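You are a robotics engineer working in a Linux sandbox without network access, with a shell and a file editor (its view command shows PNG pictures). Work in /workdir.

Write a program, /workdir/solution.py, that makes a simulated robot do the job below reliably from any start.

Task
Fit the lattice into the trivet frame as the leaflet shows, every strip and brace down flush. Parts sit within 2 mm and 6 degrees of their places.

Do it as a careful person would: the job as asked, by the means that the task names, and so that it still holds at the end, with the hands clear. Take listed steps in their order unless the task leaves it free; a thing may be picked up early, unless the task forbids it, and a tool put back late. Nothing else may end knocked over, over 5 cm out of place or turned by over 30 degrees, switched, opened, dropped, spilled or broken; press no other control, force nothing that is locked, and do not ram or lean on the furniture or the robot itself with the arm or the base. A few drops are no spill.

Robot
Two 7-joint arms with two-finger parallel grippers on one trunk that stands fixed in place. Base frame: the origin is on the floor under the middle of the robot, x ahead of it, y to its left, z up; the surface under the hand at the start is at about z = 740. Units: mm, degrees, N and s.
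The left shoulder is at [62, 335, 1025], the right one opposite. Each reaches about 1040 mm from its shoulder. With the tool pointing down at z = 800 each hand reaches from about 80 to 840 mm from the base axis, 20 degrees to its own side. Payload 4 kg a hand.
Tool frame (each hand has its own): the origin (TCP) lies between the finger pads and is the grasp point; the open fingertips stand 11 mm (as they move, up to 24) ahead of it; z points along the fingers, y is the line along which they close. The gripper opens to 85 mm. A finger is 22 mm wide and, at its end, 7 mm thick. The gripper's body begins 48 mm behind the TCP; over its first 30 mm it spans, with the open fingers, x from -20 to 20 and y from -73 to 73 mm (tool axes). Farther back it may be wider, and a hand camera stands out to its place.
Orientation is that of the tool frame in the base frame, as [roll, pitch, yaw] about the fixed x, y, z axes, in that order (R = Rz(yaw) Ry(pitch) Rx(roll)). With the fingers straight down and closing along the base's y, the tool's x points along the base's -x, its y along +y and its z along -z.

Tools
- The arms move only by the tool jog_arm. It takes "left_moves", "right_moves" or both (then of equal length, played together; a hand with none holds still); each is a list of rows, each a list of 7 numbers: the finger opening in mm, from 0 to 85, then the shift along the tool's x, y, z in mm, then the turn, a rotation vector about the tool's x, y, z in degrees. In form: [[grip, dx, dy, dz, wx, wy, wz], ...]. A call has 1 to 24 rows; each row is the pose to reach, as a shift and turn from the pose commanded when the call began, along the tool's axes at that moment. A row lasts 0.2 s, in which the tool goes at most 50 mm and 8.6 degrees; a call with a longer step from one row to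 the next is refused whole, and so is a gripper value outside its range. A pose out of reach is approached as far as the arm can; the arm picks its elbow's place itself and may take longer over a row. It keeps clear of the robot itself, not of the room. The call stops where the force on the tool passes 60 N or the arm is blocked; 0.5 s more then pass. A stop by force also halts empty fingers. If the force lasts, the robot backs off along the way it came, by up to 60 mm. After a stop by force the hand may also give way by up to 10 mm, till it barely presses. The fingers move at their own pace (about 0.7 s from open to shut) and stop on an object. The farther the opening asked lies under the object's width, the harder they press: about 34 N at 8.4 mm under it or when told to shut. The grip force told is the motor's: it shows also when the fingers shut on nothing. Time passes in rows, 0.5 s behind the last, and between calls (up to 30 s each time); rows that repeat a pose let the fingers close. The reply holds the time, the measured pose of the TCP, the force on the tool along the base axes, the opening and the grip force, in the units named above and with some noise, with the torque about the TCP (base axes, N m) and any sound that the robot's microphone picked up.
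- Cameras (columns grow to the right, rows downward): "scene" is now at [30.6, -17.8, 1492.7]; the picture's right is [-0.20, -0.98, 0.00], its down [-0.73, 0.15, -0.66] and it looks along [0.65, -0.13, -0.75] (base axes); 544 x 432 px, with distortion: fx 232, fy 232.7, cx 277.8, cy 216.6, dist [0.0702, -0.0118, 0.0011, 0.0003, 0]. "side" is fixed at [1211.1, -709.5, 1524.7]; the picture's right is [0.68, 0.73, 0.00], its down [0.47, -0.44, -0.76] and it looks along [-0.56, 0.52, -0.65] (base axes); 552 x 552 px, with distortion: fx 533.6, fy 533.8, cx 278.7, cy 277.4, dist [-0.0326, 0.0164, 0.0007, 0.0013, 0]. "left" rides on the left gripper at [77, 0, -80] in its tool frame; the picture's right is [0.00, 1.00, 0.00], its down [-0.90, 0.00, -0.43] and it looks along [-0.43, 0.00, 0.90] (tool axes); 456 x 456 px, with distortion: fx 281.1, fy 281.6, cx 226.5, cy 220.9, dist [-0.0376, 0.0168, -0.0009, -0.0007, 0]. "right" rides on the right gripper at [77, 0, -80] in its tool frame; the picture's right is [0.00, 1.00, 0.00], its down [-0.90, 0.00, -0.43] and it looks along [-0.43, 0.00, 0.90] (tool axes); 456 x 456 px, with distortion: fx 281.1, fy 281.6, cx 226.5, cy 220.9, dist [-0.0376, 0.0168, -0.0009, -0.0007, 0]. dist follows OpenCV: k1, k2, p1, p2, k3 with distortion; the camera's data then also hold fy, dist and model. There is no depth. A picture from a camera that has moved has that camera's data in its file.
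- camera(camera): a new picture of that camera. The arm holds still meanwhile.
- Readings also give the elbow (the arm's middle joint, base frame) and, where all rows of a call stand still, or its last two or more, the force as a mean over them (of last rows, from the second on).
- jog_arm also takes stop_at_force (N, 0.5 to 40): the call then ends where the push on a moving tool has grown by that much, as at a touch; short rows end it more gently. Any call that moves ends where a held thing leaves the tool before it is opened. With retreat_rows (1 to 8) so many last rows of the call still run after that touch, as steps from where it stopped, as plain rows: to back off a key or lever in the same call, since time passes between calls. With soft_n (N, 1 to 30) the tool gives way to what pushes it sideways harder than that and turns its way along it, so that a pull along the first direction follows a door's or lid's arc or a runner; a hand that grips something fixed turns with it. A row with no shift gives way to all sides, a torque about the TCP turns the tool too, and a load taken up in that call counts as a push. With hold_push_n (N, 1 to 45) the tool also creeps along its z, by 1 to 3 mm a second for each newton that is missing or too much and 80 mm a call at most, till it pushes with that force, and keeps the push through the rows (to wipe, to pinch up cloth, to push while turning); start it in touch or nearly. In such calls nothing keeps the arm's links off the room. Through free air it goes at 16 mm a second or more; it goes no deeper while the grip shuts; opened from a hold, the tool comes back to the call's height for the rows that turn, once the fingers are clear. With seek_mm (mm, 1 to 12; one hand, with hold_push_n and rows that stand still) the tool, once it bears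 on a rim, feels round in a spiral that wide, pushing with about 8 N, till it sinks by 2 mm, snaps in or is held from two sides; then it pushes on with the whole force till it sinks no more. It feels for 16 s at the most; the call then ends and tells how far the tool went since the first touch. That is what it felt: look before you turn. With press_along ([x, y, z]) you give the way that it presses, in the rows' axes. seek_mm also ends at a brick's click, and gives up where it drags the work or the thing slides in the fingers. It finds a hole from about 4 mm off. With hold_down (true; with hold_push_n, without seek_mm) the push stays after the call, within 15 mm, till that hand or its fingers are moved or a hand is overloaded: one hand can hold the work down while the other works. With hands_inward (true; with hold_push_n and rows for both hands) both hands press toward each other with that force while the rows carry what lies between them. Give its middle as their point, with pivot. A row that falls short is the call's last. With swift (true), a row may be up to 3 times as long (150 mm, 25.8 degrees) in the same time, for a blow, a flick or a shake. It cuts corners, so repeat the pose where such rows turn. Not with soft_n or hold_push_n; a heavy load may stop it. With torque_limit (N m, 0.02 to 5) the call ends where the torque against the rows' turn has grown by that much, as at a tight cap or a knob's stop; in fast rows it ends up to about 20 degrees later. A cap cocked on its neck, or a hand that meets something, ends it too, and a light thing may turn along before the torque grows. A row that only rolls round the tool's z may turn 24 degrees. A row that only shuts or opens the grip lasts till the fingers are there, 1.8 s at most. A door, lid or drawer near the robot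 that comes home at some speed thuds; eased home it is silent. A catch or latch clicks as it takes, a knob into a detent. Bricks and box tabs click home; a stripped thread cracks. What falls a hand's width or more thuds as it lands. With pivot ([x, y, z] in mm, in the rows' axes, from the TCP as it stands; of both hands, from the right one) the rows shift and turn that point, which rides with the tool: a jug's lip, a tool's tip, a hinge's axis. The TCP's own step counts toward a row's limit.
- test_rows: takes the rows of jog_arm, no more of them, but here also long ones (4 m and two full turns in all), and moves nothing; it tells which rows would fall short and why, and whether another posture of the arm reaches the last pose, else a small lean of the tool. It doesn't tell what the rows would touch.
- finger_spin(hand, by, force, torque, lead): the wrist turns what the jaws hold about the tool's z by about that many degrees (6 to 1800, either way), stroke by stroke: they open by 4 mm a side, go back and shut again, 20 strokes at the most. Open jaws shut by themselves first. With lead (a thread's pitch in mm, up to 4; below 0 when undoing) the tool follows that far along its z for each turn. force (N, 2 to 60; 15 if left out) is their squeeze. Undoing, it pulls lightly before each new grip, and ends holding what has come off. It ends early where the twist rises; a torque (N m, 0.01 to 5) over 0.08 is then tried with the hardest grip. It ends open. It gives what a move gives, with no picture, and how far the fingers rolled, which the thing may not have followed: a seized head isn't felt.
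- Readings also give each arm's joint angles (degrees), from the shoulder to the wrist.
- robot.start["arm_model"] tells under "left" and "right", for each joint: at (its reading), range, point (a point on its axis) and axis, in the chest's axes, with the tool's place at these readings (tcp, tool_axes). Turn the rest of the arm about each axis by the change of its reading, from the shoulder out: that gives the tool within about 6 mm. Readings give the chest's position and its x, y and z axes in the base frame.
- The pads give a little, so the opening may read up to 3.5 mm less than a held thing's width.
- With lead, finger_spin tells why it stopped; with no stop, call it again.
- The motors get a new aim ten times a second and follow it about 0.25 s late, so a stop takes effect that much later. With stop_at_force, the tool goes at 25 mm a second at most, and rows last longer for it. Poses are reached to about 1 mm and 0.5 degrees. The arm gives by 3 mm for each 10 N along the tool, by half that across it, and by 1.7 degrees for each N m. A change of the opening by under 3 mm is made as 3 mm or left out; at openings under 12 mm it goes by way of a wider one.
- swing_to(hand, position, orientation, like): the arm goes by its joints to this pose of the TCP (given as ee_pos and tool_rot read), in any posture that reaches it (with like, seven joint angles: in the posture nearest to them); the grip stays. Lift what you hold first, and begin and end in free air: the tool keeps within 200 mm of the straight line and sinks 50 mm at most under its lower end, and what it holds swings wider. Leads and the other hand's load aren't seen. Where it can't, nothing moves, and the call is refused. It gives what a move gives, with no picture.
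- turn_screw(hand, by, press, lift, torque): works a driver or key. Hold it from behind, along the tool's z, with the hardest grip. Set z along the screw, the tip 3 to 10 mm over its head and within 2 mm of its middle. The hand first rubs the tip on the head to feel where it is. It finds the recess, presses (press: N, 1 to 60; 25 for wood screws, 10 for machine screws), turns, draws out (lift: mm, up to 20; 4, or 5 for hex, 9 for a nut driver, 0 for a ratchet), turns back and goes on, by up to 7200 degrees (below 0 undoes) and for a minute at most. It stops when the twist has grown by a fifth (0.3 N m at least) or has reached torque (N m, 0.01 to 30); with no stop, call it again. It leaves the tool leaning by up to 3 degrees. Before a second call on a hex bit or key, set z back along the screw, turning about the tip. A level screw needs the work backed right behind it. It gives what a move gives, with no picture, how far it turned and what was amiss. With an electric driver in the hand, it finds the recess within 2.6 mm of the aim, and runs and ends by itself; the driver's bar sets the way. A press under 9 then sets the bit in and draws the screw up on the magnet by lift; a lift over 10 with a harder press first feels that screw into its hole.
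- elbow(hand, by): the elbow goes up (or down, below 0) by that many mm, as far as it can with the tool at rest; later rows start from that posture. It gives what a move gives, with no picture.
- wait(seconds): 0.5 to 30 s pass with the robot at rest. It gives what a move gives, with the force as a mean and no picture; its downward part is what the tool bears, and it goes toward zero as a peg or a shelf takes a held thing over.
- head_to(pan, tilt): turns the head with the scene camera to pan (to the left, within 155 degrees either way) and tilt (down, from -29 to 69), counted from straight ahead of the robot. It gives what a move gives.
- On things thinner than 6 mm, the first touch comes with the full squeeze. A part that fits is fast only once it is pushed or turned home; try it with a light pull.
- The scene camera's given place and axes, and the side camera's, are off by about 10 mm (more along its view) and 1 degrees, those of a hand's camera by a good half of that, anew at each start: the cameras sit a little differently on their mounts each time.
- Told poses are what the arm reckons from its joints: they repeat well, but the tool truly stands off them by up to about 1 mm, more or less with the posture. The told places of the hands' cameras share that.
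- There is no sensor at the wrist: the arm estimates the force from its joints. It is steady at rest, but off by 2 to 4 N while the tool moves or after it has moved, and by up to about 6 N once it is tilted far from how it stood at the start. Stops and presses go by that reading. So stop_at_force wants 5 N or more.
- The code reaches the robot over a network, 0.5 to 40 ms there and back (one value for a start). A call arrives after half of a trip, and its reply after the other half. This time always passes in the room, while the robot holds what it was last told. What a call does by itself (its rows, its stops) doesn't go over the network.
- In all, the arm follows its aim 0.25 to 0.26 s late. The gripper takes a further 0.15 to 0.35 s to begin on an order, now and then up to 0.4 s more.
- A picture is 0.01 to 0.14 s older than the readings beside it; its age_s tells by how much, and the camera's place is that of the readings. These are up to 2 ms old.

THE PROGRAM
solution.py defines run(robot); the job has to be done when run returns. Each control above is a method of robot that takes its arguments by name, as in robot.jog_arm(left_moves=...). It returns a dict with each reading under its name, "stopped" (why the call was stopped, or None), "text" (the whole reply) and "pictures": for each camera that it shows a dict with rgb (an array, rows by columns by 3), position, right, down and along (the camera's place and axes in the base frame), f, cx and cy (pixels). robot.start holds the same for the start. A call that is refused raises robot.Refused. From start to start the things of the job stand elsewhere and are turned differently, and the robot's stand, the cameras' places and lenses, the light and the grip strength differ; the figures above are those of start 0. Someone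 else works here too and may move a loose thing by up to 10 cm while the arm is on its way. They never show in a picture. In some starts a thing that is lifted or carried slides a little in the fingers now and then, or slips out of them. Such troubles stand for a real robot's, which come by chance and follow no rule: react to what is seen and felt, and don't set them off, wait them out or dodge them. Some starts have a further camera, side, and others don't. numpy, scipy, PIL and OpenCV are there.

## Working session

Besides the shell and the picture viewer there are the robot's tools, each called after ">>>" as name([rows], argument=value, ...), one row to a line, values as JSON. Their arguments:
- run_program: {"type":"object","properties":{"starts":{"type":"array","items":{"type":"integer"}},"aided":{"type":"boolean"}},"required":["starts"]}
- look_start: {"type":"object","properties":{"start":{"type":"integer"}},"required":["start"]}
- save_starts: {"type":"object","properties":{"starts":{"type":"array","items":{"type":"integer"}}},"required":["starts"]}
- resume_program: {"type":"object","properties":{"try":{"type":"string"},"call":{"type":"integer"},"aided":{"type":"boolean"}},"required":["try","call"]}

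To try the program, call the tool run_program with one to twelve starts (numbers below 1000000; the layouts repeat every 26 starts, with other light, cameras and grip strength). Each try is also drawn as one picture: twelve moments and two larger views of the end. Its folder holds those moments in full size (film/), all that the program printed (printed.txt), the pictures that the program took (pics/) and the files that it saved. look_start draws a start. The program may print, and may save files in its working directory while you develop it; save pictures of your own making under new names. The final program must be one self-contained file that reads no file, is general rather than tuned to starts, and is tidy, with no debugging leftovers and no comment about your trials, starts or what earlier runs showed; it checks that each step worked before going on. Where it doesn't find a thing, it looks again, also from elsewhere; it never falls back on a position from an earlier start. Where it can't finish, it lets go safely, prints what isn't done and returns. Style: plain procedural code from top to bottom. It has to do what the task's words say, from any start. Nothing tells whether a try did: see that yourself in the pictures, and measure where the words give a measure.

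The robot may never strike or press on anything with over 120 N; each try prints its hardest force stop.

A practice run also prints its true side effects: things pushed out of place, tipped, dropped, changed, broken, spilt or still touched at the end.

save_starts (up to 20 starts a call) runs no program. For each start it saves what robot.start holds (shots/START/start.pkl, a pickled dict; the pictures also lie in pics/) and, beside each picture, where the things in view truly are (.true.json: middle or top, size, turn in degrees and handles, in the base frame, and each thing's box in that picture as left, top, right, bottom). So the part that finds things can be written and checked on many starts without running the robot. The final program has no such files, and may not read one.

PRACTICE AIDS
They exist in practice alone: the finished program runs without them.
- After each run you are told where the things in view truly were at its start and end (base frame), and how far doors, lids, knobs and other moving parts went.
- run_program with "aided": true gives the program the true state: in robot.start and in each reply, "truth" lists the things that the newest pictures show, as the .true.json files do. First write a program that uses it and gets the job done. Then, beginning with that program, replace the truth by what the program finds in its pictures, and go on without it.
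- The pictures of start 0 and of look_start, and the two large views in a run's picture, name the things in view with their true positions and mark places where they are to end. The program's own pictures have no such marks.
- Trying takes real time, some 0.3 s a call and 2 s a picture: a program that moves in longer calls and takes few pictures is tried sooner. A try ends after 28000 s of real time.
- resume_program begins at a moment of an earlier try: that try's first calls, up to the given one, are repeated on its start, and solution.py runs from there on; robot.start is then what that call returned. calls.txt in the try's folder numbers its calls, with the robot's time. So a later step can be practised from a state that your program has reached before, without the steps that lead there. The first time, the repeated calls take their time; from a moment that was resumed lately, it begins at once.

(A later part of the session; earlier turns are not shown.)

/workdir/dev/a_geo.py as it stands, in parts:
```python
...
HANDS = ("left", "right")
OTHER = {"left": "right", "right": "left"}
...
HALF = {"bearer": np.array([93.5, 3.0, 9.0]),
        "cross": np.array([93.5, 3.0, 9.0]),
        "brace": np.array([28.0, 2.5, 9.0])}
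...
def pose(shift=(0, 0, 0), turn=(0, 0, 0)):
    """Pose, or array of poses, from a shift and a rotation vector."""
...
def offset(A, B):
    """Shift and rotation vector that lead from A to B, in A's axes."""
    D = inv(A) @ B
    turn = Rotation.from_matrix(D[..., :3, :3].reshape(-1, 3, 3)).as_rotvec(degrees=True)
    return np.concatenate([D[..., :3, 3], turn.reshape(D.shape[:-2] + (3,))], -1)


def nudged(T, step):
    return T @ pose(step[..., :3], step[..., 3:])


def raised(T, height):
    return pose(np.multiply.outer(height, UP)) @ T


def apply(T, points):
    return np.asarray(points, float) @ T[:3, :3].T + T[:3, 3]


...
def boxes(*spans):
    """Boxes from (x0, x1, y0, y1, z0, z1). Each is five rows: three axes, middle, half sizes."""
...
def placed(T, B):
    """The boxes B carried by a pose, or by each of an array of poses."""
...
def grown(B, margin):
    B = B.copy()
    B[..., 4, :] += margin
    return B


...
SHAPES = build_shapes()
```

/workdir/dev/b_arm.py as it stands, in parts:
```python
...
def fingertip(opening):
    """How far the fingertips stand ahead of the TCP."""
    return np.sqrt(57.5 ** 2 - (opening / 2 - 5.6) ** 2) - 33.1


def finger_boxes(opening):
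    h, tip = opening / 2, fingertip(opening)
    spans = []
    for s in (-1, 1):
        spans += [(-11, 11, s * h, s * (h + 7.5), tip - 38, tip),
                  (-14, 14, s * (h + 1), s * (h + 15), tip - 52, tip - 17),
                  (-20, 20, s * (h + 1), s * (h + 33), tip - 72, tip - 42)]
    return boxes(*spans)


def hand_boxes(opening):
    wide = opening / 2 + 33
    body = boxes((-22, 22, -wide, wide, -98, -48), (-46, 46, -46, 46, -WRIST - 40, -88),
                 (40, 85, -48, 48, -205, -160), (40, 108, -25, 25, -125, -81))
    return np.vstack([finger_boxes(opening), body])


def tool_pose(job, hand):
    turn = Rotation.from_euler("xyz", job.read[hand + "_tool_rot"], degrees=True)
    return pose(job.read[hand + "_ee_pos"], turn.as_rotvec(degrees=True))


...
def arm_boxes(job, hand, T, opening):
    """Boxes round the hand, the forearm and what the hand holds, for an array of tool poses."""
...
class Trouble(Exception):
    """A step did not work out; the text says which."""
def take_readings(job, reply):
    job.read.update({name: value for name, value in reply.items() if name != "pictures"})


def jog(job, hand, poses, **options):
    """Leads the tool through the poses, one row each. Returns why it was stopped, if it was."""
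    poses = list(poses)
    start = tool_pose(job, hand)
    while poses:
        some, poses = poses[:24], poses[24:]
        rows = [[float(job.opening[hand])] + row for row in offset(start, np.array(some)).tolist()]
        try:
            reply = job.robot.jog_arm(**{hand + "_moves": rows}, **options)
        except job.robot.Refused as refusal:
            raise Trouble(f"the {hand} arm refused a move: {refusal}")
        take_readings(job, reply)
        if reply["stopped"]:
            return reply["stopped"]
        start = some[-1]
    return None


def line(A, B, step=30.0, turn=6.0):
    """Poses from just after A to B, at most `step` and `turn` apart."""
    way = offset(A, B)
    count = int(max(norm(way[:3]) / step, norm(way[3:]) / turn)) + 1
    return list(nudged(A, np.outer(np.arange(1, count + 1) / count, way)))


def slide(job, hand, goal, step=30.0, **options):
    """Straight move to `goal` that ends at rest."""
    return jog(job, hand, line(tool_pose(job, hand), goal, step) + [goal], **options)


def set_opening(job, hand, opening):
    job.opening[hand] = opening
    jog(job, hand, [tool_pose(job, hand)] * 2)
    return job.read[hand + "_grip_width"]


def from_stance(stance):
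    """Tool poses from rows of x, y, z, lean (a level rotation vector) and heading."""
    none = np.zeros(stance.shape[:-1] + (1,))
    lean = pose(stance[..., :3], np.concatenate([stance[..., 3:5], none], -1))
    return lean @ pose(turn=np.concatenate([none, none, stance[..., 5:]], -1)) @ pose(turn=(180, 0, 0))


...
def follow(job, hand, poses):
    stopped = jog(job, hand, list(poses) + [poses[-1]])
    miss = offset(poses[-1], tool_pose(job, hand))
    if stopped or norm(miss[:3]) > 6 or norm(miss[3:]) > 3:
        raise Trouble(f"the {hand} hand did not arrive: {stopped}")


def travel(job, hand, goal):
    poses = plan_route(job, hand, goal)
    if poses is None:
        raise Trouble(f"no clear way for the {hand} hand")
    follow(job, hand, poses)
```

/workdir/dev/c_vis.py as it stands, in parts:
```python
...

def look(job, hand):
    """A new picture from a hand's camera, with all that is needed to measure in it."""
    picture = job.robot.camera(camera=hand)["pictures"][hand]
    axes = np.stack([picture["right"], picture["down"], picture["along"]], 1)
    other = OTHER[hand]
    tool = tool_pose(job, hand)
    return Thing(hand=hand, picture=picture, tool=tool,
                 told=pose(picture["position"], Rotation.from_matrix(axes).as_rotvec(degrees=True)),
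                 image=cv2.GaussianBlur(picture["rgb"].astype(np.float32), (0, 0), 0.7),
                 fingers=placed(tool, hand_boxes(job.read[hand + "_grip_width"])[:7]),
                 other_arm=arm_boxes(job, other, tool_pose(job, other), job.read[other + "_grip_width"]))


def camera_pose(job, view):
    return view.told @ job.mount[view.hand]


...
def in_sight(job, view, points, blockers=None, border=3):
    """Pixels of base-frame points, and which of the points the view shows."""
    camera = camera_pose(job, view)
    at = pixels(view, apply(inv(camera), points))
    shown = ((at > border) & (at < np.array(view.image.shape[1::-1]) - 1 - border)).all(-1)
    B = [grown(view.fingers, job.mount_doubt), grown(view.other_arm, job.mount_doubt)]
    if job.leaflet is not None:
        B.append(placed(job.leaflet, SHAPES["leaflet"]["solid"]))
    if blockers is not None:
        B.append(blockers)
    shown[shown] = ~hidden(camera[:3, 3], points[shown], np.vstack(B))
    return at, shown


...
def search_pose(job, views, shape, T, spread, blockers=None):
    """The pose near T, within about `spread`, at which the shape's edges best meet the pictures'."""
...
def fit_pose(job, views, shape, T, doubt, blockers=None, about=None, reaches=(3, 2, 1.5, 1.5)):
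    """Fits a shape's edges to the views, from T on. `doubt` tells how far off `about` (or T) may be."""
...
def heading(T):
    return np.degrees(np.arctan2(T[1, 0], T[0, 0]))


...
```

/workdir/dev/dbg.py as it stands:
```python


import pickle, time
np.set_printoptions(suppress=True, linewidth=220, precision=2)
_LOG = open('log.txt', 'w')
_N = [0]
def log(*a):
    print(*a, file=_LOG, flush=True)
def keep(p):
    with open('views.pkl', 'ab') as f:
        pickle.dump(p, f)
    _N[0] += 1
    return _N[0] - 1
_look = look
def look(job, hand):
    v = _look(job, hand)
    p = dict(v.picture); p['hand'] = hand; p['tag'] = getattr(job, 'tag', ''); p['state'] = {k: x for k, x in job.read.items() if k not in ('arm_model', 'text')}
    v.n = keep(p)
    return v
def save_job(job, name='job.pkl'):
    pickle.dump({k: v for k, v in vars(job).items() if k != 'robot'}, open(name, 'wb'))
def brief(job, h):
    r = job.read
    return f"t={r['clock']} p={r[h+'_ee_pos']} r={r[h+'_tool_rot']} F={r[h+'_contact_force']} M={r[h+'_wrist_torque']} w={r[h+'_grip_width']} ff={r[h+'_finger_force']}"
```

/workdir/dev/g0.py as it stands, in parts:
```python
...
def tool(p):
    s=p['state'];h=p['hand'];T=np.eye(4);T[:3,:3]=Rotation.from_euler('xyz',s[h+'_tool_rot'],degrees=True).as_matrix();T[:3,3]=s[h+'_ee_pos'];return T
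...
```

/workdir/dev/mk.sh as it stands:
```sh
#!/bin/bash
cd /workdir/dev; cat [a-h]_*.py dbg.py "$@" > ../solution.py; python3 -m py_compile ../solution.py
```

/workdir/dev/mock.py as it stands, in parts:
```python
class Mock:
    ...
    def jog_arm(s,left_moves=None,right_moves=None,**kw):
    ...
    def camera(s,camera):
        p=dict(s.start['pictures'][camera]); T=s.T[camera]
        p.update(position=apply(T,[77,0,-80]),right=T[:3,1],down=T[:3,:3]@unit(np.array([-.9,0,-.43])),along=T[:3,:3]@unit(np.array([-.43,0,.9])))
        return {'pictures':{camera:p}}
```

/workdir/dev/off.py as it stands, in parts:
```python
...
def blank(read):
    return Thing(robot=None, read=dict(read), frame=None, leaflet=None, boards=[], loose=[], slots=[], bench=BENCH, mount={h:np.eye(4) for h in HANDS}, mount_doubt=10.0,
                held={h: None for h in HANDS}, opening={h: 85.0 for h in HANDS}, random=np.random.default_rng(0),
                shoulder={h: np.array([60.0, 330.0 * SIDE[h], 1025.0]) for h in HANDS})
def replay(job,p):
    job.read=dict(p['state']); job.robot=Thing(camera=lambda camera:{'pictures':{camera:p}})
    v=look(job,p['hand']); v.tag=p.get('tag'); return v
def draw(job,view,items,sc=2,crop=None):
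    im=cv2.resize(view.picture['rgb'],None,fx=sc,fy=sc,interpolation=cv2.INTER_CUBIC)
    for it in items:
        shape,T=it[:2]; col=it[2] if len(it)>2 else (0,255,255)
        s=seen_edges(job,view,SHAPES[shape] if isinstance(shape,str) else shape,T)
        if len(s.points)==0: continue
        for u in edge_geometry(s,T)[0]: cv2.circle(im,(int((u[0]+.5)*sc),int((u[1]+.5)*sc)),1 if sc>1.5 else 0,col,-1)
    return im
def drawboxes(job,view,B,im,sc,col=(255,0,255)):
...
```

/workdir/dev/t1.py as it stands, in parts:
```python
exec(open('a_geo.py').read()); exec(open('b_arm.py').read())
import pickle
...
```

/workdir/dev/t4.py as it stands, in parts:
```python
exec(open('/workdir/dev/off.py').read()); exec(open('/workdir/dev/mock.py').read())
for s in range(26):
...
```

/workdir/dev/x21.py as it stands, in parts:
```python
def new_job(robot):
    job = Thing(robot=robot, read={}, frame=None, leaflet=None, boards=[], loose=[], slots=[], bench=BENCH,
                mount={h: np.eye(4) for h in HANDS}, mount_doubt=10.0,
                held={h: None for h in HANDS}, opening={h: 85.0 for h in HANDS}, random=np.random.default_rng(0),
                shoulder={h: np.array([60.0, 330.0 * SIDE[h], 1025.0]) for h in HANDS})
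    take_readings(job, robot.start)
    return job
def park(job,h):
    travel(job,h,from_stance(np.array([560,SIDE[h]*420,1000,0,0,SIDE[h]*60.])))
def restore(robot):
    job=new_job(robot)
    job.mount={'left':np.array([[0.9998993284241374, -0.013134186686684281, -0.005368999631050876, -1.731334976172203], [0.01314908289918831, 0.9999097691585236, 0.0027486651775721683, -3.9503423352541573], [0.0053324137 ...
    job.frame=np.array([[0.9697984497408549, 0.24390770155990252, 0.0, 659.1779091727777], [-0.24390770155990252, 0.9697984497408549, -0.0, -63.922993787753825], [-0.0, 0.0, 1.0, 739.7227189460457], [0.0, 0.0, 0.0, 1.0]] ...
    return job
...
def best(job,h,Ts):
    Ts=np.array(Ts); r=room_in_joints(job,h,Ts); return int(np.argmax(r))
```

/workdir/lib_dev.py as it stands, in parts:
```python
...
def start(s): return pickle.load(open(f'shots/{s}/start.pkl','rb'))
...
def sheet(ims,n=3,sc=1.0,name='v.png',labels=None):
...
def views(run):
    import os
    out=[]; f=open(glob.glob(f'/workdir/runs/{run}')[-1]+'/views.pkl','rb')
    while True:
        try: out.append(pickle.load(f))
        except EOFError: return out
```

```bash
cd /workdir/dev; cat > x4.py <<'E'
def run(robot):
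    job=restore(robot); h='right'
    travel(job,h,from_stance(np.array([650,-70,880,0,0,76.])))
    def cam():
        p=robot.camera(camera=h)['pictures'][h]
        return pose(p['position'],Rotation.from_matrix(np.stack([p['right'],p['down'],p['along']],1)).as_rotvec(degrees=True))
    def base(A,B): return np.r_[B[:3,3]-A[:3,3],Rotation.from_matrix(B[:3,:3]@A[:3,:3].T).as_rotvec(degrees=True)]
    take_readings(job,robot.wait(seconds=1.0))
    M=inv(tool_pose(job,h))@cam(); T0=tool_pose(job,h)
    def swing(d):
        G=pose(T0[:3,3]+d[:3],d[3:])@pose(turn=Rotation.from_matrix(T0[:3,:3]).as_rotvec(degrees=True))
        t=job.read['clock']
        try:
            r=robot.swing_to(hand=h,position=G[:3,3].tolist(),orientation=Rotation.from_matrix(G[:3,:3]).as_euler('xyz',degrees=True).tolist(),like=job.read[h+'_joint angles'])
        except robot.Refused as e: log('refused',e); return
        take_readings(job,r); a=base(T0,tool_pose(job,h))
        take_readings(job,robot.wait(seconds=.5))
        log('swing',np.array(d),'at reply',a,'later',base(T0,cam()@inv(M)),round(r['clock']-t,1),job.read[h+'_joint angles'])
    for d in ([0,0,0,0,0,0],[.3,0,0,0,0,0],[.3,.4,0,0,0,0],[.3,.4,0,0,0,.2],[.6,-.3,5.4,0,0,-.15],[.1,.25,0,.1,0,.3]): swing(np.array(d,float))
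    def do(d,n=1):
        A=tool_pose(job,h); d=np.array(d,float)
        G=pose(A[:3,3]+d[:3],d[3:])@pose(turn=Rotation.from_matrix(A[:3,:3]).as_rotvec(degrees=True))
        jog(job,h,list(nudged(A,np.outer(np.arange(1,n+1)/n,offset(A,G))))+[G]); a=base(T0,tool_pose(job,h))
        take_readings(job,robot.wait(seconds=.5))
        log('jog',d,'at reply',a,'later',base(T0,cam()@inv(M)))
    do([0,0,-5,0,0,0]); do([0,0,-10,0,0,0],3); do([.4,-.4,0,0,0,.2]); do([-.8,.8,0,0,0,-.4]); do([.4,-.4,0,0,0,.2])
    do([1,0,0,0,0,0]); do([0,1,0,0,0,0]); do([0,0,0,0,0,.5]); do([0,0,0,.5,0,0]); do([-1,-1,15,-.5,0,-.5])
    for i in range(2):
        A=tool_pose(job,h); P=[A]
        for d in ((3,0,0),(0,3,0),(-3,0,0),(0,-3,0)):
            N=pose(turn=d)@P[-1]; N[:3,3]=A[:3,3]; P.append(N)
        jog(job,h,P[1:]+P[-1:]); take_readings(job,robot.wait(seconds=.5)); log('loop',base(A,P[-1]),base(T0,cam()@inv(M)))
E
./mk.sh x21.py x4.py
```

```text
(no output)
```

>>> resume_program(try="008_start21", call=58)

```text
start 21: the program ran to its end; ended at 146 s after 57 calls; force stops 0; side effects: none; picture: runs/011_start21/film.png
truly, at the start (base frame, mm): trivet frame middle [659.0, -64.0, 754.0], turned 76.0 degrees; bearer strip middle [755.0, -345.0, 760.0], turned 90.0 degrees; cross strip middle [623.0, -345.0, 760.0], turned 90.0 degrees; bearer strip middle [711.0, -345.0, 760.0], turned 90.0 degrees; cross strip middle [579.0, -345.0, 760.0], turned 90.0 degrees; bearer strip middle [667.0, -345.0, 760.0], turned 90.0 degrees; cross strip middle [535.0, -345.0, 760.0], turned 90.0 degrees; cherry brace middle [708.0, 275.0, 760.0], turned 77.0 degrees; cherry brace middle [738.0, 188.0, 760.0], turned -24.0 degrees; cherry brace middle [655.0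, 221.0, 760.0], turned -90.0 degrees; cherry brace middle [528.0, 267.0, 742.0], turned 108.0 degrees; cherry brace middle [764.0, 259.0, 760.0], turned 162.0 degrees; cherry brace middle [638.0, 289.0, 749.0], turned -15.0 degrees; cherry brace middle [606.0, 182.0, 760.0], turned 55.0 degrees; cherry brace middle [542.0, 136.0, 742.0], turned -76.0 degrees; trivet leaflet middle [388.0, -69.0, 873.0], turned 91.0 degrees
truly, at the end (base frame, mm): trivet frame middle [659.0, -64.0, 754.0], turned 76.0 degrees; bearer strip middle [755.0, -345.0, 760.0], turned 90.0 degrees; cross strip middle [623.0, -345.0, 760.0], turned 90.0 degrees; bearer strip middle [711.0, -345.0, 760.0], turned 90.0 degrees; cross strip middle [579.0, -345.0, 760.0], turned 90.0 degrees; bearer strip middle [667.0, -345.0, 760.0], turned 90.0 degrees; cross strip middle [535.0, -345.0, 760.0], turned 90.0 degrees; cherry brace middle [708.0, 275.0, 760.0], turned 77.0 degrees; cherry brace middle [738.0, 188.0, 760.0], turned -24.0 degrees; cherry brace middle [655.0, 221.0, 760.0], turned -90.0 degrees; cherry brace middle [528.0, 267.0, 742.0], turned 108.0 degrees; cherry brace middle [764.0, 259.0, 760.0], turned 162.0 degrees; cherry brace middle [638.0, 289.0, 749.0], turned -15.0 degrees; cherry brace middle [606.0, 182.0, 760.0], turned 55.0 degrees; cherry brace middle [542.0, 136.0, 742.0], turned -76.0 degrees; trivet leaflet middle [388.0, -69.0, 873.0], turned 91.0 degrees
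```

```bash
cd /workdir; cat runs/011_start21/log.txt | tr -s ' '
```

```text
swing [0. 0. 0. 0. 0. 0.] at reply [0.1 0. 0. 0. 0. 0. ] later [-0. 0.01 -0.01 0. 0. 0. ] 0.8 [10.1, 59.1, -39.1, 50.7, 33.5, 78.9, 36.3]
swing [0.3 0. 0. 0. 0. 0. ] at reply [0.1 0. 0. 0. 0. 0. ] later [ 0.1 0. -0. 0. 0. -0. ] 0.8 [10.1, 59.1, -39.1, 50.7, 33.6, 78.9, 36.3]
swing [0.3 0.4 0. 0. 0. 0. ] at reply [0.1 0. 0. 0. 0. 0. ] later [ 0.1 0.01 -0.01 0.01 -0. 0. ] 0.7 [10.1, 59.1, -39.1, 50.7, 33.5, 78.9, 36.3]
swing [0.3 0.4 0. 0. 0. 0.2] at reply [0.1 0. 0. 0. 0. 0. ] later [-0. 0. 0. 0. -0. 0.] 0.7 [10.1, 59.1, -39.1, 50.7, 33.5, 78.9, 36.3]
swing [ 0.6 -0.3 5.4 0. 0. -0.15] at reply [ 0.3 -0.2 5.7 0. 0. 0. ] later [ 0.59 -0.4 4.9 -0. 0. -0.01] 0.7 [10.2, 58.9, -39.1, 50.0, 33.4, 79.6, 36.5]
swing [0.1 0.25 0. 0.1 0. 0.3 ] at reply [ 0. 0.4 -0.2 0. 0. 0. ] later [ 0.08 0.31 -0.11 0.01 0. -0.01] 0.8 [10.2, 59.1, -39.0, 50.6, 33.5, 78.9, 36.3]
jog [ 0. 0. -5. 0. 0. 0.] at reply [-0.1 0.3 -5.4 0. 0. 0. ] later [ 0.1 0.28 -5.28 -0.02 -0.01 -0.02]
jog [ 0. 0. -10. 0. 0. 0.] at reply [ 0.3 0.5 -14.8 0. 0. 0. ] later [ 0.39 0.59 -14.88 -0.01 -0. -0.01]
jog [ 0.4 -0.4 0. 0. 0. 0.2] at reply [ 0.3 0.5 -14.7 0. 0. 0.5] later [ 0.37 0.73 -14.98 -0.01 -0.01 0.5 ]
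jog [-0.8 0.8 0. 0. 0. -0.4] at reply [ 0.3 0.5 -14.7 0. 0. 0. ] later [ 0.52 0.71 -15.12 0.01 -0.02 -0.01]
jog [ 0.4 -0.4 0. 0. 0. 0.2] at reply [ 0.3 0.5 -14.7 0. 0. 0. ] later [ 0.51 0.71 -15.12 0.01 -0.02 -0.01]
jog [1. 0. 0. 0. 0. 0.] at reply [ 1.3 0.2 -14.9 0. 0. 0. ] later [ 1.4 0.29 -15.09 -0.01 0. 0. ]
jog [0. 1. 0. 0. 0. 0.] at reply [ 1.3 1.4 -14.8 0. 0. 0. ] later [ 1.6 1.41 -15.11 0.01 -0. -0. ]
jog [0. 0. 0. 0. 0. 0.5] at reply [ 1.3 1.3 -14.7 0. 0. 0.5] later [ 1.25 1.15 -15.2 0. 0.01 0.5 ]
jog [0. 0. 0. 0.5 0. 0. ] at reply [ 1.2 1.2 -14.6 0.51 -0.02 1. ] later [ 1.49 1.11 -14.97 0.5 -0.05 1.01]
jog [-1. -1. 15. -0.5 0. -0.5] at reply [ 0.2 0. -0.3 -0.07 0.12 0.2 ] later [ 0.34 -0. -0.61 -0.04 0.11 0.15]
loop [ 0. 0. 0. 0. -0. -0.16] [ 0.31 0.03 -0.47 0.03 -0.08 0.07]
loop [ 0. 0. 0. 0. -0. -0.16] [ 0.2 0.12 -0.27 0.07 0.06 -0.09]
```

```bash
cd /workdir; cat >> dev/off.py <<'E'
def load(run):
    d=pickle.load(open(glob.glob(f'/workdir/runs/{run}')[-1]+'/job.pkl','rb')); return Thing(robot=None,**d)
E
cat > dev/t5.py <<'E'
exec(open('/workdir/dev/off.py').read())
job=load('008_start21'); job.mount_doubt=0
P=lib_dev.views('009_start21'); Q=lib_dev.views('008_start21')
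ims=[]
for p in (P[1],P[3],Q[9],Q[13]):
    v=replay(job,p); im=cv2.resize(cv2.LUT(p['rgb'],(255*(np.arange(256)/255)**.5).astype(np.uint8)),None,fx=2,fy=2,interpolation=cv2.INTER_CUBIC)
    ims.append(drawboxes(job,v,v.fingers,im,2)[450:])
sheet(ims,2,1,'v.png')
E
python3 dev/t5.py
```

```text
(no output)
```

View /workdir/v.png

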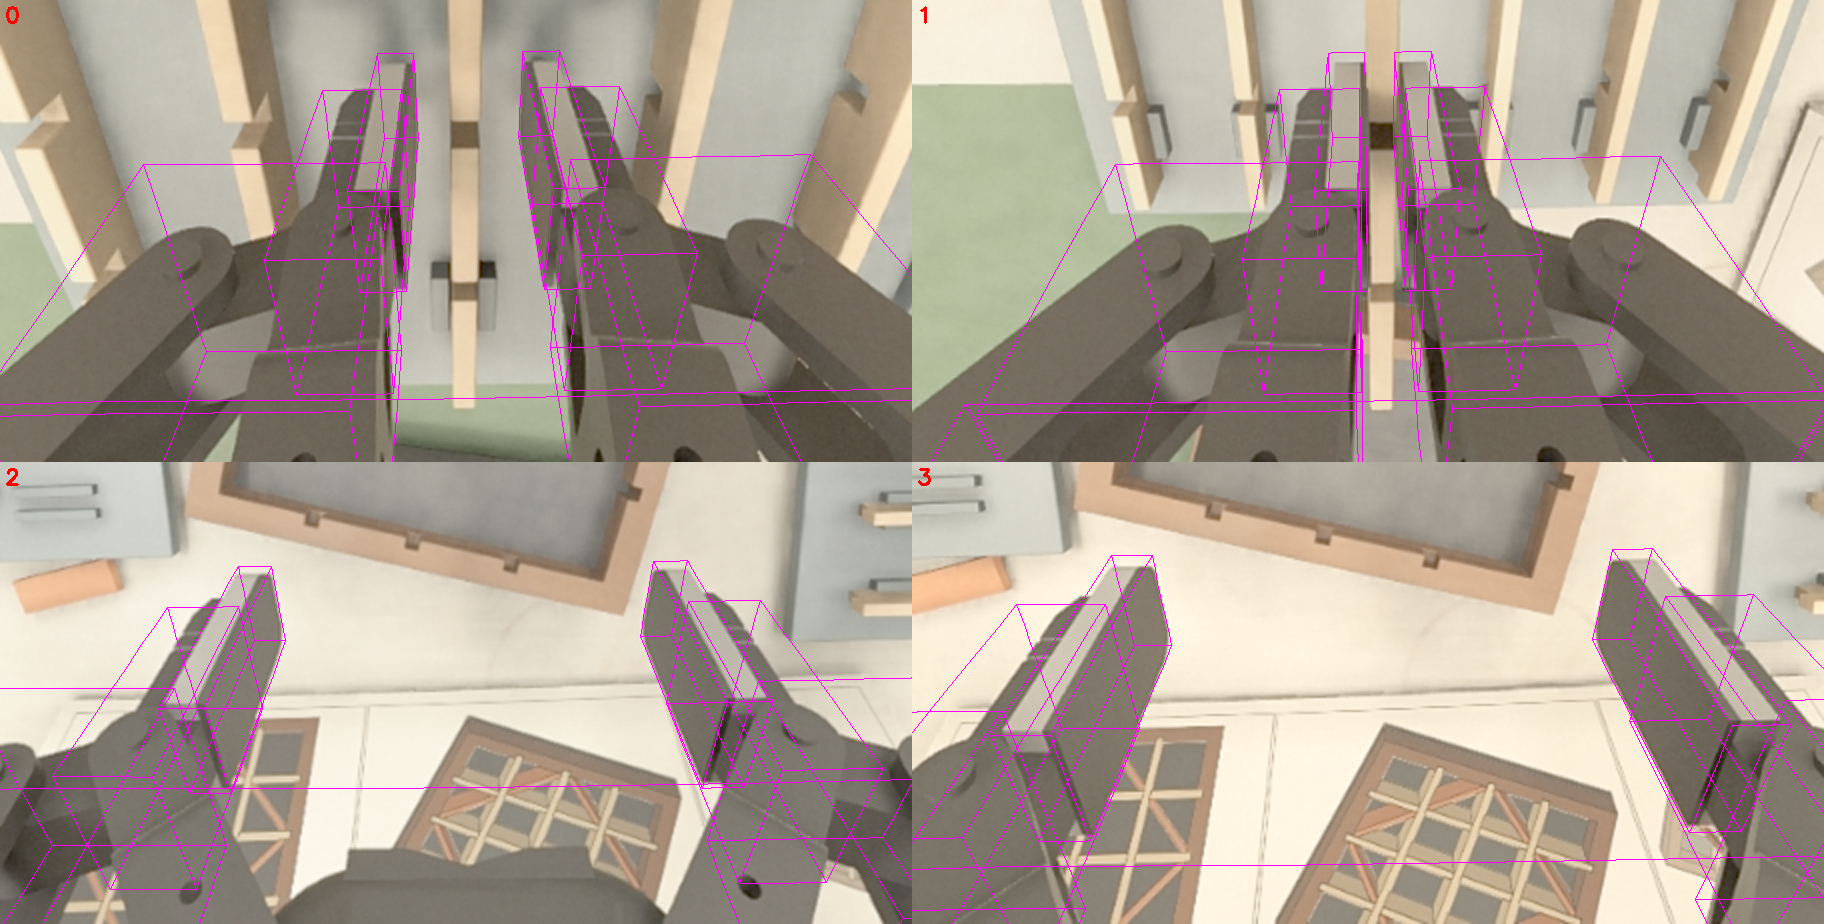

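```bash
cd /workdir/dev; python3 - <<'E'
s=open('b_arm.py').read()
s=s.replace('''    spans = []
    for s in (-1, 1):''','''    spans = [(-22, 22, -h - 33, h + 33, -98, -56)]
    for s in (-1, 1):''')
s=s.replace('''    wide = opening / 2 + 33
    body = boxes((-22, 22, -wide, wide, -98, -48), (-46,''','''    body = boxes((-22, 22, -48, 48, -98, -48), (-46,''')
old=s[s.index('def jog(job'):s.index('def line(')]
new='''def jog(job, hand, poses, **options):
    """Leads the tool through the poses, one row each. Returns why it was stopped, if it was."""
    poses = list(poses)
    while poses:
        some, poses = poses[:24], poses[24:]
        rows = [[float(job.opening[hand])] + row for row in offset(job.aim[hand], np.array(some)).tolist()]
        try:
            reply = job.robot.jog_arm(**{hand + "_moves": rows}, **options)
        except job.robot.Refused as refusal:
            raise Trouble(f"the {hand} arm refused a move: {refusal}")
        take_readings(job, reply)
        if reply["stopped"]:
            job.aim[hand] = tool_pose(job, hand)
            return reply["stopped"]
        job.aim[hand] = some[-1]
    return None


def correct_aim(job, hand):
    """Draws the reckoned aim toward the readings; for a tool that is free and at rest."""
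    miss = offset(job.aim[hand], tool_pose(job, hand))
    far = norm(miss[:3]) > 2 or norm(miss[3:]) > 0.8
    job.aim[hand] = nudged(job.aim[hand], miss * (1.0 if far else 0.3))


'''
s=s.replace(old,new)
s=s.replace("line(tool_pose(job, hand), goal, step) + [goal]","line(job.aim[hand], goal, step) + [goal]")
s=s.replace("jog(job, hand, [tool_pose(job, hand)] * 2)","jog(job, hand, [job.aim[hand]] * 2)")
s=s.replace('''        raise Trouble(f"the {hand} hand did not arrive: {stopped}")
''','''        raise Trouble(f"the {hand} hand did not arrive: {stopped}")
    correct_aim(job, hand)
''')
s=s.replace("    start = tool_pose(job, hand)\n    ends","    start = job.aim[hand]\n    ends")
open('b_arm.py','w').write(s)
s=open('c_vis.py').read()
s=s.replace("hand_boxes(job.read[hand + \"_grip_width\"])[:7]","finger_boxes(job.read[hand + \"_grip_width\"])")
s=s.replace("grown(view.other_arm, job.mount_doubt)","grown(view.other_arm, job.mount_doubt + 1)")
open('c_vis.py','w').write(s)
for f in ('x2.py','x21.py'):
    s=open(f).read()
    s=s.replace("    take_readings(job, robot.start)\n","    take_readings(job, robot.start)\n    job.aim = {h: tool_pose(job, h) for h in HANDS}\n").replace('mount_doubt=1.5','mount_doubt=0.0')
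    open(f,'w').write(s)
s=open('off.py').read()
s=s.replace("    return Thing(robot=None, read=dict(read)","    job = Thing(robot=None, read=dict(read)").replace("def replay(","    job.aim={h:tool_pose(job,h) for h in HANDS}\n    return job\ndef replay(")
open('off.py','w').write(s)
E
cat > t5.py <<'E'
exec(open('/workdir/dev/off.py').read())
job=load('008_start21'); job.mount_doubt=0
P=lib_dev.views('009_start21')
def grip(u,depth,lean=0,flip=1,width=6):
    G=pose((u,0,9-depth),(0,lean,0))@pose(turn=(0,0,0 if flip>0 else 180))@pose(turn=(180,0,0))
    return G@pose((0,0,-fingertip(width)))
N=inv(grip(0,12)); ims=[]
for p in P[2:]:
    v=replay(job,p); T=v.tool@N
    T=search_pose(job,[v],SHAPES['bearer'],T,(1,.6,1,.3,1,.3))
    f=fit_pose(job,[v],SHAPES['bearer'],T,(3,2,3,1,2,1),about=v.tool@N)
    print(offset(v.tool@N,f.pose),f.support.round(2),f.count,np.sqrt(np.diag(inv(f.firmness)))*.3)
    ims.append(draw(job,v,[('bearer',f.pose)],4)[:,800:1080])
sheet(ims,7,.7,'v.png')
E
cd ..; python3 dev/t5.py
```

```text
[-1.04  0.   -0.88  0.04  0.47 -0.06] 0.77 175 [0.11 0.03 0.16 0.19 0.09 0.02]
[-1.01 -0.19 -0.38  0.07  0.46 -0.09] 0.69 173 [0.12 0.03 0.17 0.21 0.09 0.02]
[-1.18 -0.16 -1.04  0.17  0.58  0.03] 0.75 185 [0.11 0.03 0.16 0.2  0.09 0.02]
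[-1.03 -0.32 -0.79  0.    0.5  -0.03] 0.8 174 [0.11 0.03 0.15 0.19 0.09 0.01]
[-0.86 -0.1  -0.35  0.01  0.54 -0.02] 0.76 185 [0.11 0.03 0.15 0.18 0.09 0.01]
[-1.2  -0.33 -0.81 -0.03  0.55 -0.01] 0.8 174 [0.11 0.03 0.15 0.18 0.08 0.01]
[-1.35 -0.28 -0.65 -0.15 -3.76 -0.07] 0.75 171 [0.14 0.03 0.16 0.19 0.11 0.01]
```

View /workdir/v.png

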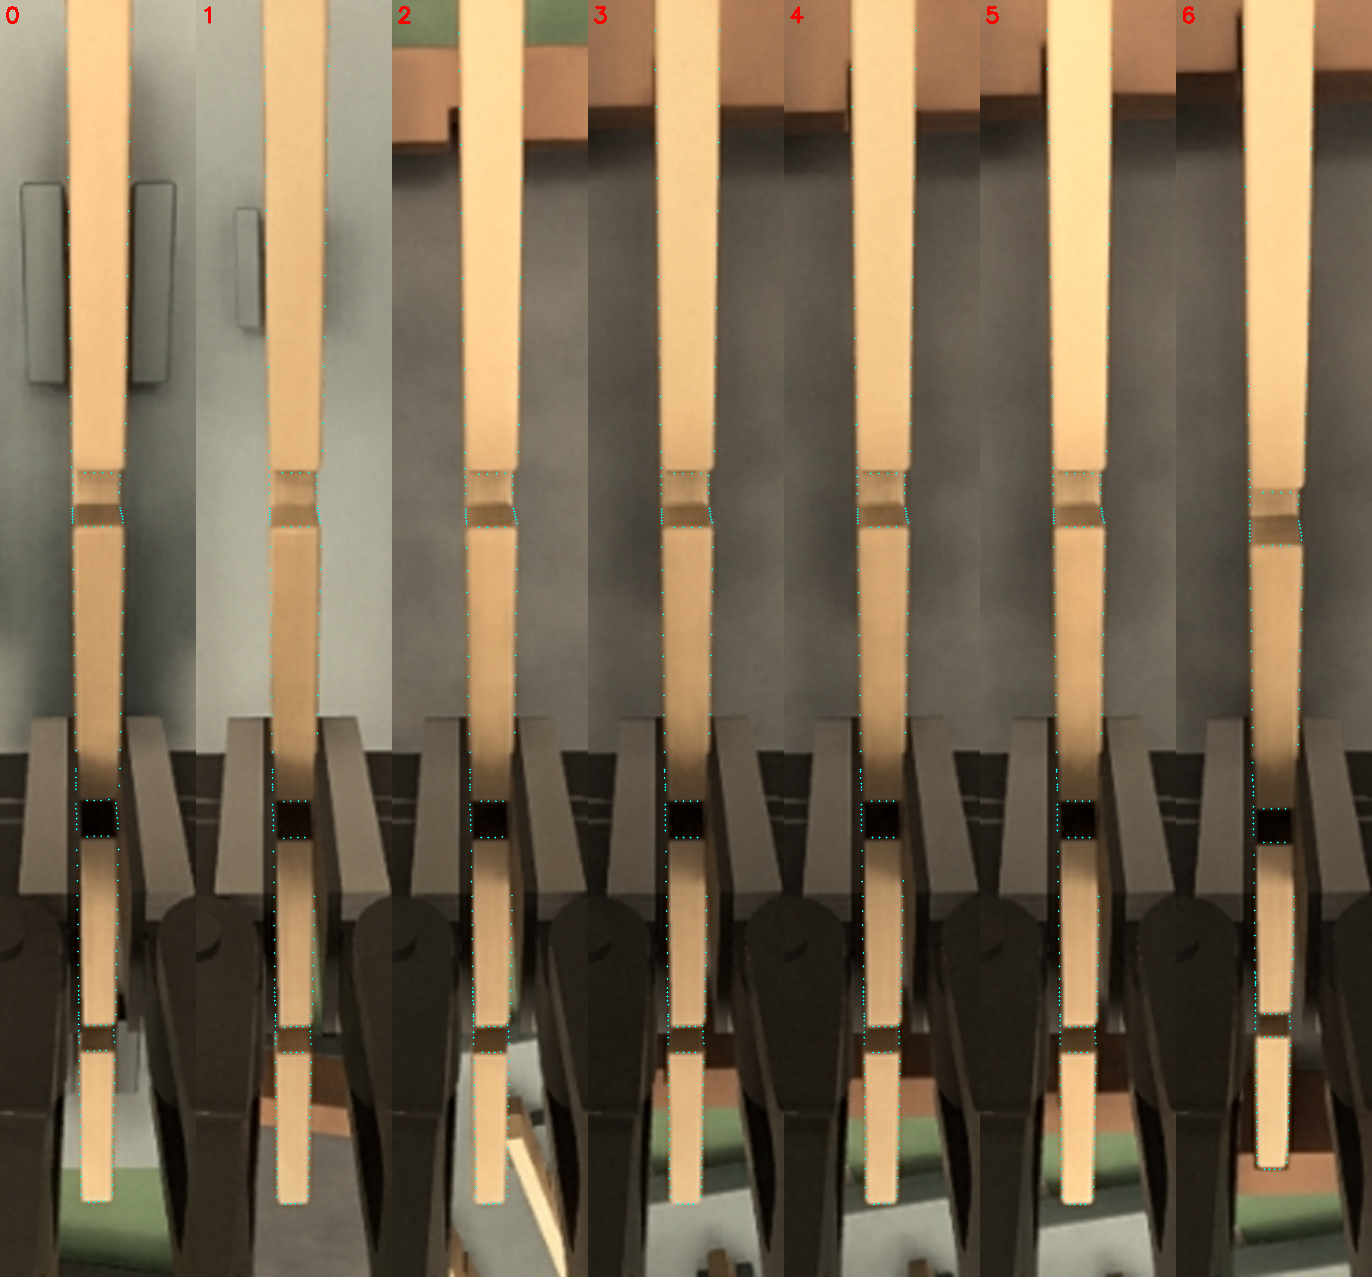

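```bash
cd /workdir/dev; python3 - <<'E'
s=open('c_vis.py').read()
old=s[s.index('def look('):s.index('def camera_pose')]
new='''def told_pose(picture):
    axes = np.stack([picture["right"], picture["down"], picture["along"]], 1)
    return pose(picture["position"], Rotation.from_matrix(axes).as_rotvec(degrees=True))


def look(job, hand):
    """A new picture from a hand's camera, with all that is needed to measure in it."""
    picture = job.robot.camera(camera=hand)["pictures"][hand]
    other = OTHER[hand]
    tool = told_pose(picture) @ inv(job.eye[hand])
    return Thing(hand=hand, picture=picture, tool=tool, told=told_pose(picture),
                 image=cv2.GaussianBlur(picture["rgb"].astype(np.float32), (0, 0), 0.7),
                 fingers=placed(tool, finger_boxes(job.read[hand + "_grip_width"])),
                 other_arm=arm_boxes(job, other, tool_pose(job, other), job.read[other + "_grip_width"]))


'''
s=s.replace(old,new); open('c_vis.py','w').write(s)
import sys; sys.path.insert(0,'/workdir')
import os; os.chdir('/workdir'); exec(open('dev/off.py').read())
st=lib_dev.start(21); j=blank(st)
eye={h:inv(tool_pose(j,h))@told_pose(st['pictures'][h]) for h in HANDS}
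s=open('dev/x2.py').read().replace("    job.aim =","    job.eye = {h: inv(tool_pose(job, h)) @ told_pose(robot.start['pictures'][h]) for h in HANDS}\n    job.aim ="); open('dev/x2.py','w').write(s)
s=open('dev/x21.py').read().replace("    job.aim =","    job.eye = {'left':np.array(%r),'right':np.array(%r)}\n    job.aim ="%(eye['left'].tolist(),eye['right'].tolist())); open('dev/x21.py','w').write(s)
E
cat >> x21.py <<'E'
def lattice(job): return np.vstack([placed(job.frame@s.pose,SHAPES[s.kind]['solid']) for s in job.slots if s.filled]+[boxes()])
def measure(job,h,slot,tag='',quiet=False):
    v=look(job,h); part=job.held[h]; sh=SHAPES[part.kind]
    P=search_pose(job,[v],sh,v.tool@part.pose,(.7,.3,1,.2,2,.2))
    f=fit_pose(job,[v],sh,P,(3,2,3,.5,4,1),about=v.tool@part.pose)
    B=np.vstack([grown(placed(f.pose,sh['solid']),1),grown(lattice(job),.3)])
    F=search_pose(job,[v],SHAPES['frame'],job.frame,(1,1,.3,.05,.05,.5),B)
    g=fit_pose(job,[v],SHAPES['frame'],F,(3,3,.3,.05,.05,1),blockers=B,about=job.frame)
    part.pose=inv(v.tool)@f.pose
    e=offset(g.pose@slot,f.pose); L=HALF[part.kind][0]
    ends=apply(inv(g.pose@slot)@f.pose,[(L,0,-9),(-L,0,-9)])-[(L,0,-9),(-L,0,-9)]
    if not quiet: log(tag,v.n,'ends',ends[0],ends[1],'slip',offset(part.nominal,part.pose)[[0,2,4]],'%.2f'%f.support,'frame',offset(job.frame,g.pose)[[0,1,5]],'%.2f'%g.support,'F',job.read[h+'_contact_force'])
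    job.frame=pose(np.r_[g.pose[:2,3],job.bench],(0,0,heading(g.pose)))
    return g.pose@slot,ends,v
def pick(job,h,kind,P,u=0,depth=12,w=22):
    Gs=[grip(u*f,depth,0,f) for f in (1,-1)]
    G=Gs[best(job,h,[P@g for g in Gs])]
    job.opening[h]=w; travel(job,h,raised(P@G,60))
    slide(job,h,P@G,10); set_opening(job,h,0)
    job.held[h]=Thing(kind=kind,pose=inv(G),nominal=inv(G))
    slide(job,h,raised(job.aim[h],70),10)
    return G
def hover(job,h,slot,G):
    cands=[slot,slot@pose(turn=(0,0,180))]
    slot=cands[best(job,h,[job.frame@s@G for s in cands])]
    travel(job,h,raised(job.frame@slot@G,60)); measure(job,h,slot,'high')
    return slot
def at(job,h,S,x=0,y=0,z=0,pitch=0,yaw=0): return S@pose((x,y,z),(0,pitch,yaw))@inv(job.held[h].pose)
E
cat > x3.py <<'E'
def run(robot):
    job=restore(robot); h='right'; rng=np.random.default_rng(1)
    G=pick(job,h,'bearer',pose((667,-345,760),(0,0,90)))
    slot=hover(job,h,pose((0,0,19)),G)
    for trial in range(7):
        slide(job,h,at(job,h,job.frame@slot,z=25),10); correct_aim(job,h)
        S,e,v=measure(job,h,slot,'---hover')
        d=rng.normal(0,(.5,.6,.25))*(trial>0); log('offset',d)
        S=S@pose((d[0],d[1],0),(0,0,d[2]))
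        H=job.held[h].pose.copy()
        def T(x,y,z,yaw=0): return S@pose((x,y,z),(0,0,yaw))@inv(H)
        slide(job,h,T(0,0,20),3); measure(job,h,slot,'above')
        z=16
        slide(job,h,T(0,0,z),3); _,e,v=measure(job,h,slot,'touch')
        for k in range(3):
            if e[:,2].max()<17.0: break
            jog(job,h,[T(x,y,z) for x in (0,1,-1) for y in (1,2,1,0,-1,-2,-1,0)][:23]+[T(0,0,z)])
            _,e,v=measure(job,h,slot,'wiggled'); z-=.7
        if e[:,2].max()<17.3:
            for z in (11,4,-1):
                slide(job,h,at(job,h,job.frame@slot,z=z),3); _,e,v=measure(job,h,slot,'down%d'%z)
            if trial==0:
                S=job.frame@slot
                for x in (1,2,-1,-2): slide(job,h,at(job,h,S,x=x,z=2),3); measure(job,h,slot,'x%d'%x)
                for y in (1,2,-1,-2): slide(job,h,at(job,h,S,y=y,z=2),3); measure(job,h,slot,'y%d'%y)
                slide(job,h,at(job,h,job.frame@slot,z=2),3)
E
./mk.sh x21.py x3.py
```

```text
(no output)
```

>>> resume_program(try="008_start21", call=58)

```text
start 21: the program crashed; ended at 117 s after 5 calls; force stops 0; side effects: none; picture: runs/012_start21/film.png
truly, at the start (base frame, mm): trivet frame middle [659.0, -64.0, 754.0], turned 76.0 degrees; bearer strip middle [755.0, -345.0, 760.0], turned 90.0 degrees; cross strip middle [623.0, -345.0, 760.0], turned 90.0 degrees; bearer strip middle [711.0, -345.0, 760.0], turned 90.0 degrees; cross strip middle [579.0, -345.0, 760.0], turned 90.0 degrees; bearer strip middle [667.0, -345.0, 760.0], turned 90.0 degrees; cross strip middle [535.0, -345.0, 760.0], turned 90.0 degrees; cherry brace middle [708.0, 275.0, 760.0], turned 77.0 degrees; cherry brace middle [738.0, 188.0, 760.0], turned -24.0 degrees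; cherry brace middle [655.0, 221.0, 760.0], turned -90.0 degrees; cherry brace middle [528.0, 267.0, 742.0], turned 108.0 degrees; cherry brace middle [764.0, 259.0, 760.0], turned 162.0 degrees; cherry brace middle [638.0, 289.0, 749.0], turned -15.0 degrees; cherry brace middle [606.0, 182.0, 760.0], turned 55.0 degrees; cherry brace middle [542.0, 136.0, 742.0], turned -76.0 degrees; trivet leaflet middle [388.0, -69.0, 873.0], turned 91.0 degrees
truly, at the end (base frame, mm): trivet frame middle [659.0, -64.0, 754.0], turned 76.0 degrees; bearer strip middle [755.0, -345.0, 760.0], turned 90.0 degrees; cross strip middle [623.0, -345.0, 760.0], turned 90.0 degrees; bearer strip middle [711.0, -345.0, 760.0], turned 90.0 degrees; cross strip middle [579.0, -345.0, 760.0], turned 90.0 degrees; bearer strip middle [650.0, -100.0, 764.0], turned -132.0 degrees; cross strip middle [535.0, -345.0, 760.0], turned 90.0 degrees; cherry brace middle [708.0, 275.0, 760.0], turned 77.0 degrees; cherry brace middle [738.0, 188.0, 760.0], turned -24.0 degrees; cherry brace middle [655.0, 221.0, 760.0], turned -90.0 degrees; cherry brace middle [528.0, 267.0, 742.0], turned 108.0 degrees; cherry brace middle [764.0, 259.0, 760.0], turned 162.0 degrees; cherry brace middle [638.0, 289.0, 749.0], turned -15.0 degrees; cherry brace middle [606.0, 182.0, 760.0], turned 55.0 degrees; cherry brace middle [542.0, 136.0, 742.0], turned -76.0 degrees; trivet leaflet middle [388.0, -69.0, 873.0], turned 91.0 degrees
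Traceback (most recent call last):
  File "solution.py", line 913, in run
    slot=hover(job,h,pose((0,0,19)),G)
  File "solution.py", line 907, in hover
    travel(job,h,raised(job.frame@slot@G,60)); measure(job,h,slot,'high')
    ~~~~~~^^^^^^^^^^^^^^^^^^^^^^^^^^^^^^^^^^^
  File "solution.py", line 456, in travel
    follow(job, hand, poses)
    ~~~~~~^^^^^^^^^^^^^^^^^^
  File "solution.py", line 448, in follow
    raise Trouble(f"the {hand} hand did not arrive: {stopped}")
<run_path>.Trouble: the right hand did not arrive: stopped in row 23 (right hand): the held thing left the tool; the commanded pose is now the measured one
```

```bash
cd /workdir; cat runs/012_start21/log.txt | tr -s ' '
```

```text
(no output)
```

```bash
cd /workdir; tail -7 runs/012_start21/calls.txt; ls runs/012_start21/film; tail -3 runs/012_start21/printed.txt | cut -c1-200
```

```text
57 101.9 s camera
58 104.4 s jog_arm
59 106.7 s jog_arm
60 108.8 s jog_arm
61 110.1 s jog_arm
62 112.4 s jog_arm
63 117.3 s jog_arm
00_102s.png
01_102s.png
02_109s.png
03_109s.png
04_109s.png
05_109s.png
06_117s.png
07_117s.png
08_117s.png
09_117s.png
10_117s.png
11_117s.png
  File "solution.py", line 448, in follow
    raise Trouble(f"the {hand} hand did not arrive: {stopped}")
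<run_path>.Trouble: the right hand did not arrive: stopped in row 23 (right hand): the held thing left the tool; the commanded pose is now the measured one
```

View /workdir/runs/012_start21/film.png

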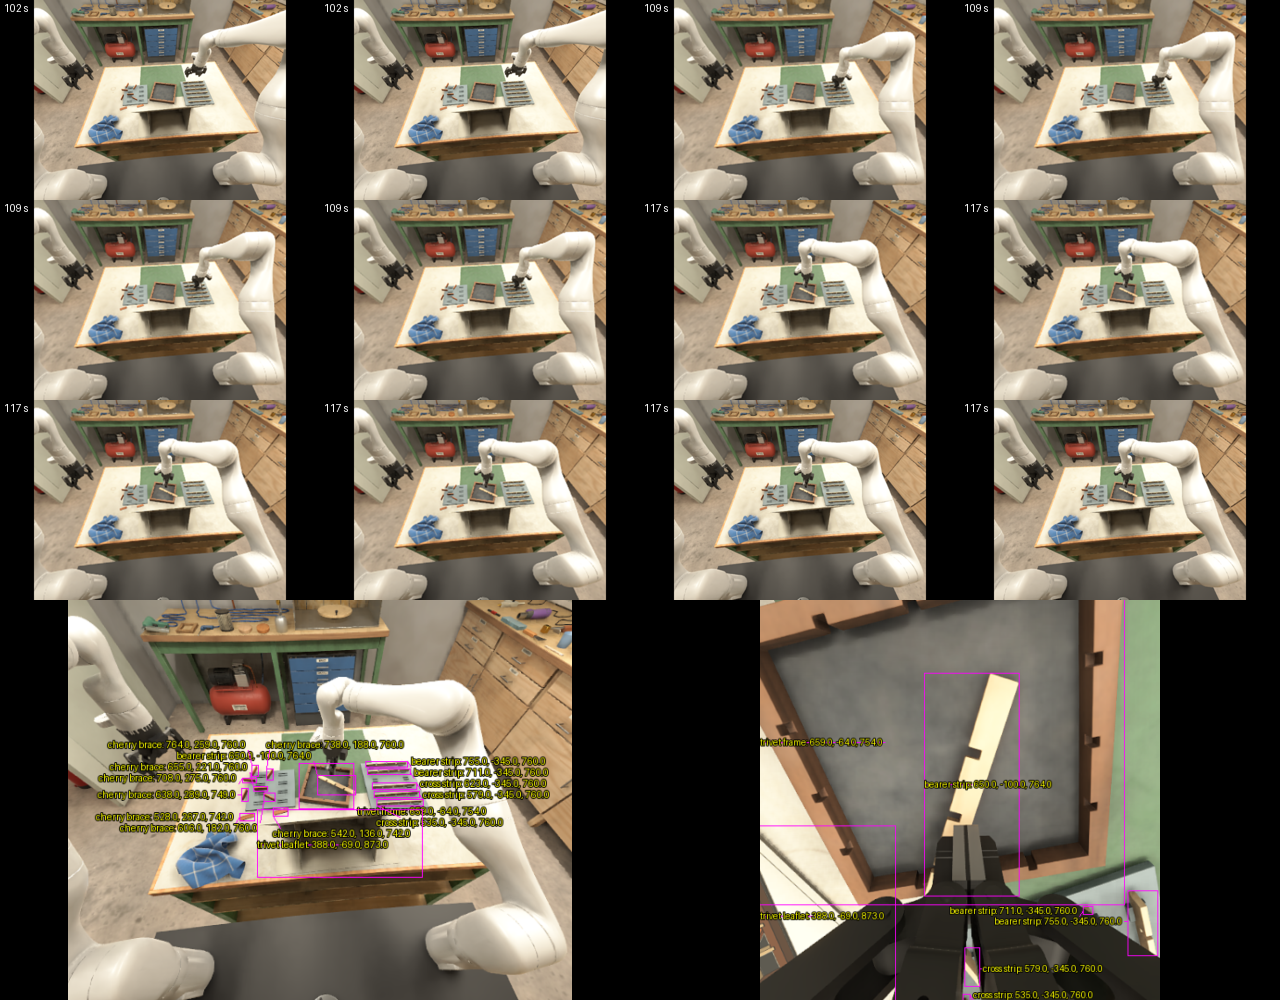

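```bash
cd /workdir; sed -n '59,72p' runs/009_start21/calls.txt | tr '\n' ';'; cd dev; python3 - <<'E'
s=open('x3.py').read()
s=s.replace("""    G=pick(job,h,'bearer',pose((667,-345,760),(0,0,90)))
    slot=hover(job,h,pose((0,0,19)),G)
""","""    G=grip(0,12,0,1); job.opening[h]=0
    job.held[h]=Thing(kind='bearer',pose=inv(G)@pose((-1,0,-.7),(0,.5,0)),nominal=inv(G))
    slot=min([pose((0,0,19),(0,0,a)) for a in (0,180)],key=lambda s:norm(offset(job.frame@s@G,job.aim[h])[3:]))
    measure(job,h,slot,'high')
""")
open('x3.py','w').write(s)
E
./mk.sh x21.py x3.py
```

```text
59 106.7 s jog_arm;60 106.7 s camera;61 108.8 s jog_arm;62 108.8 s camera;63 110.3 s jog_arm;64 110.3 s camera;65 112.7 s jog_arm;66 112.7 s camera;67 118.2 s jog_arm;68 118.9 s jog_arm;69 118.9 s camera;70 120.7 s jog_arm;71 120.7 s camera;72 121.6 s jog_arm;
```

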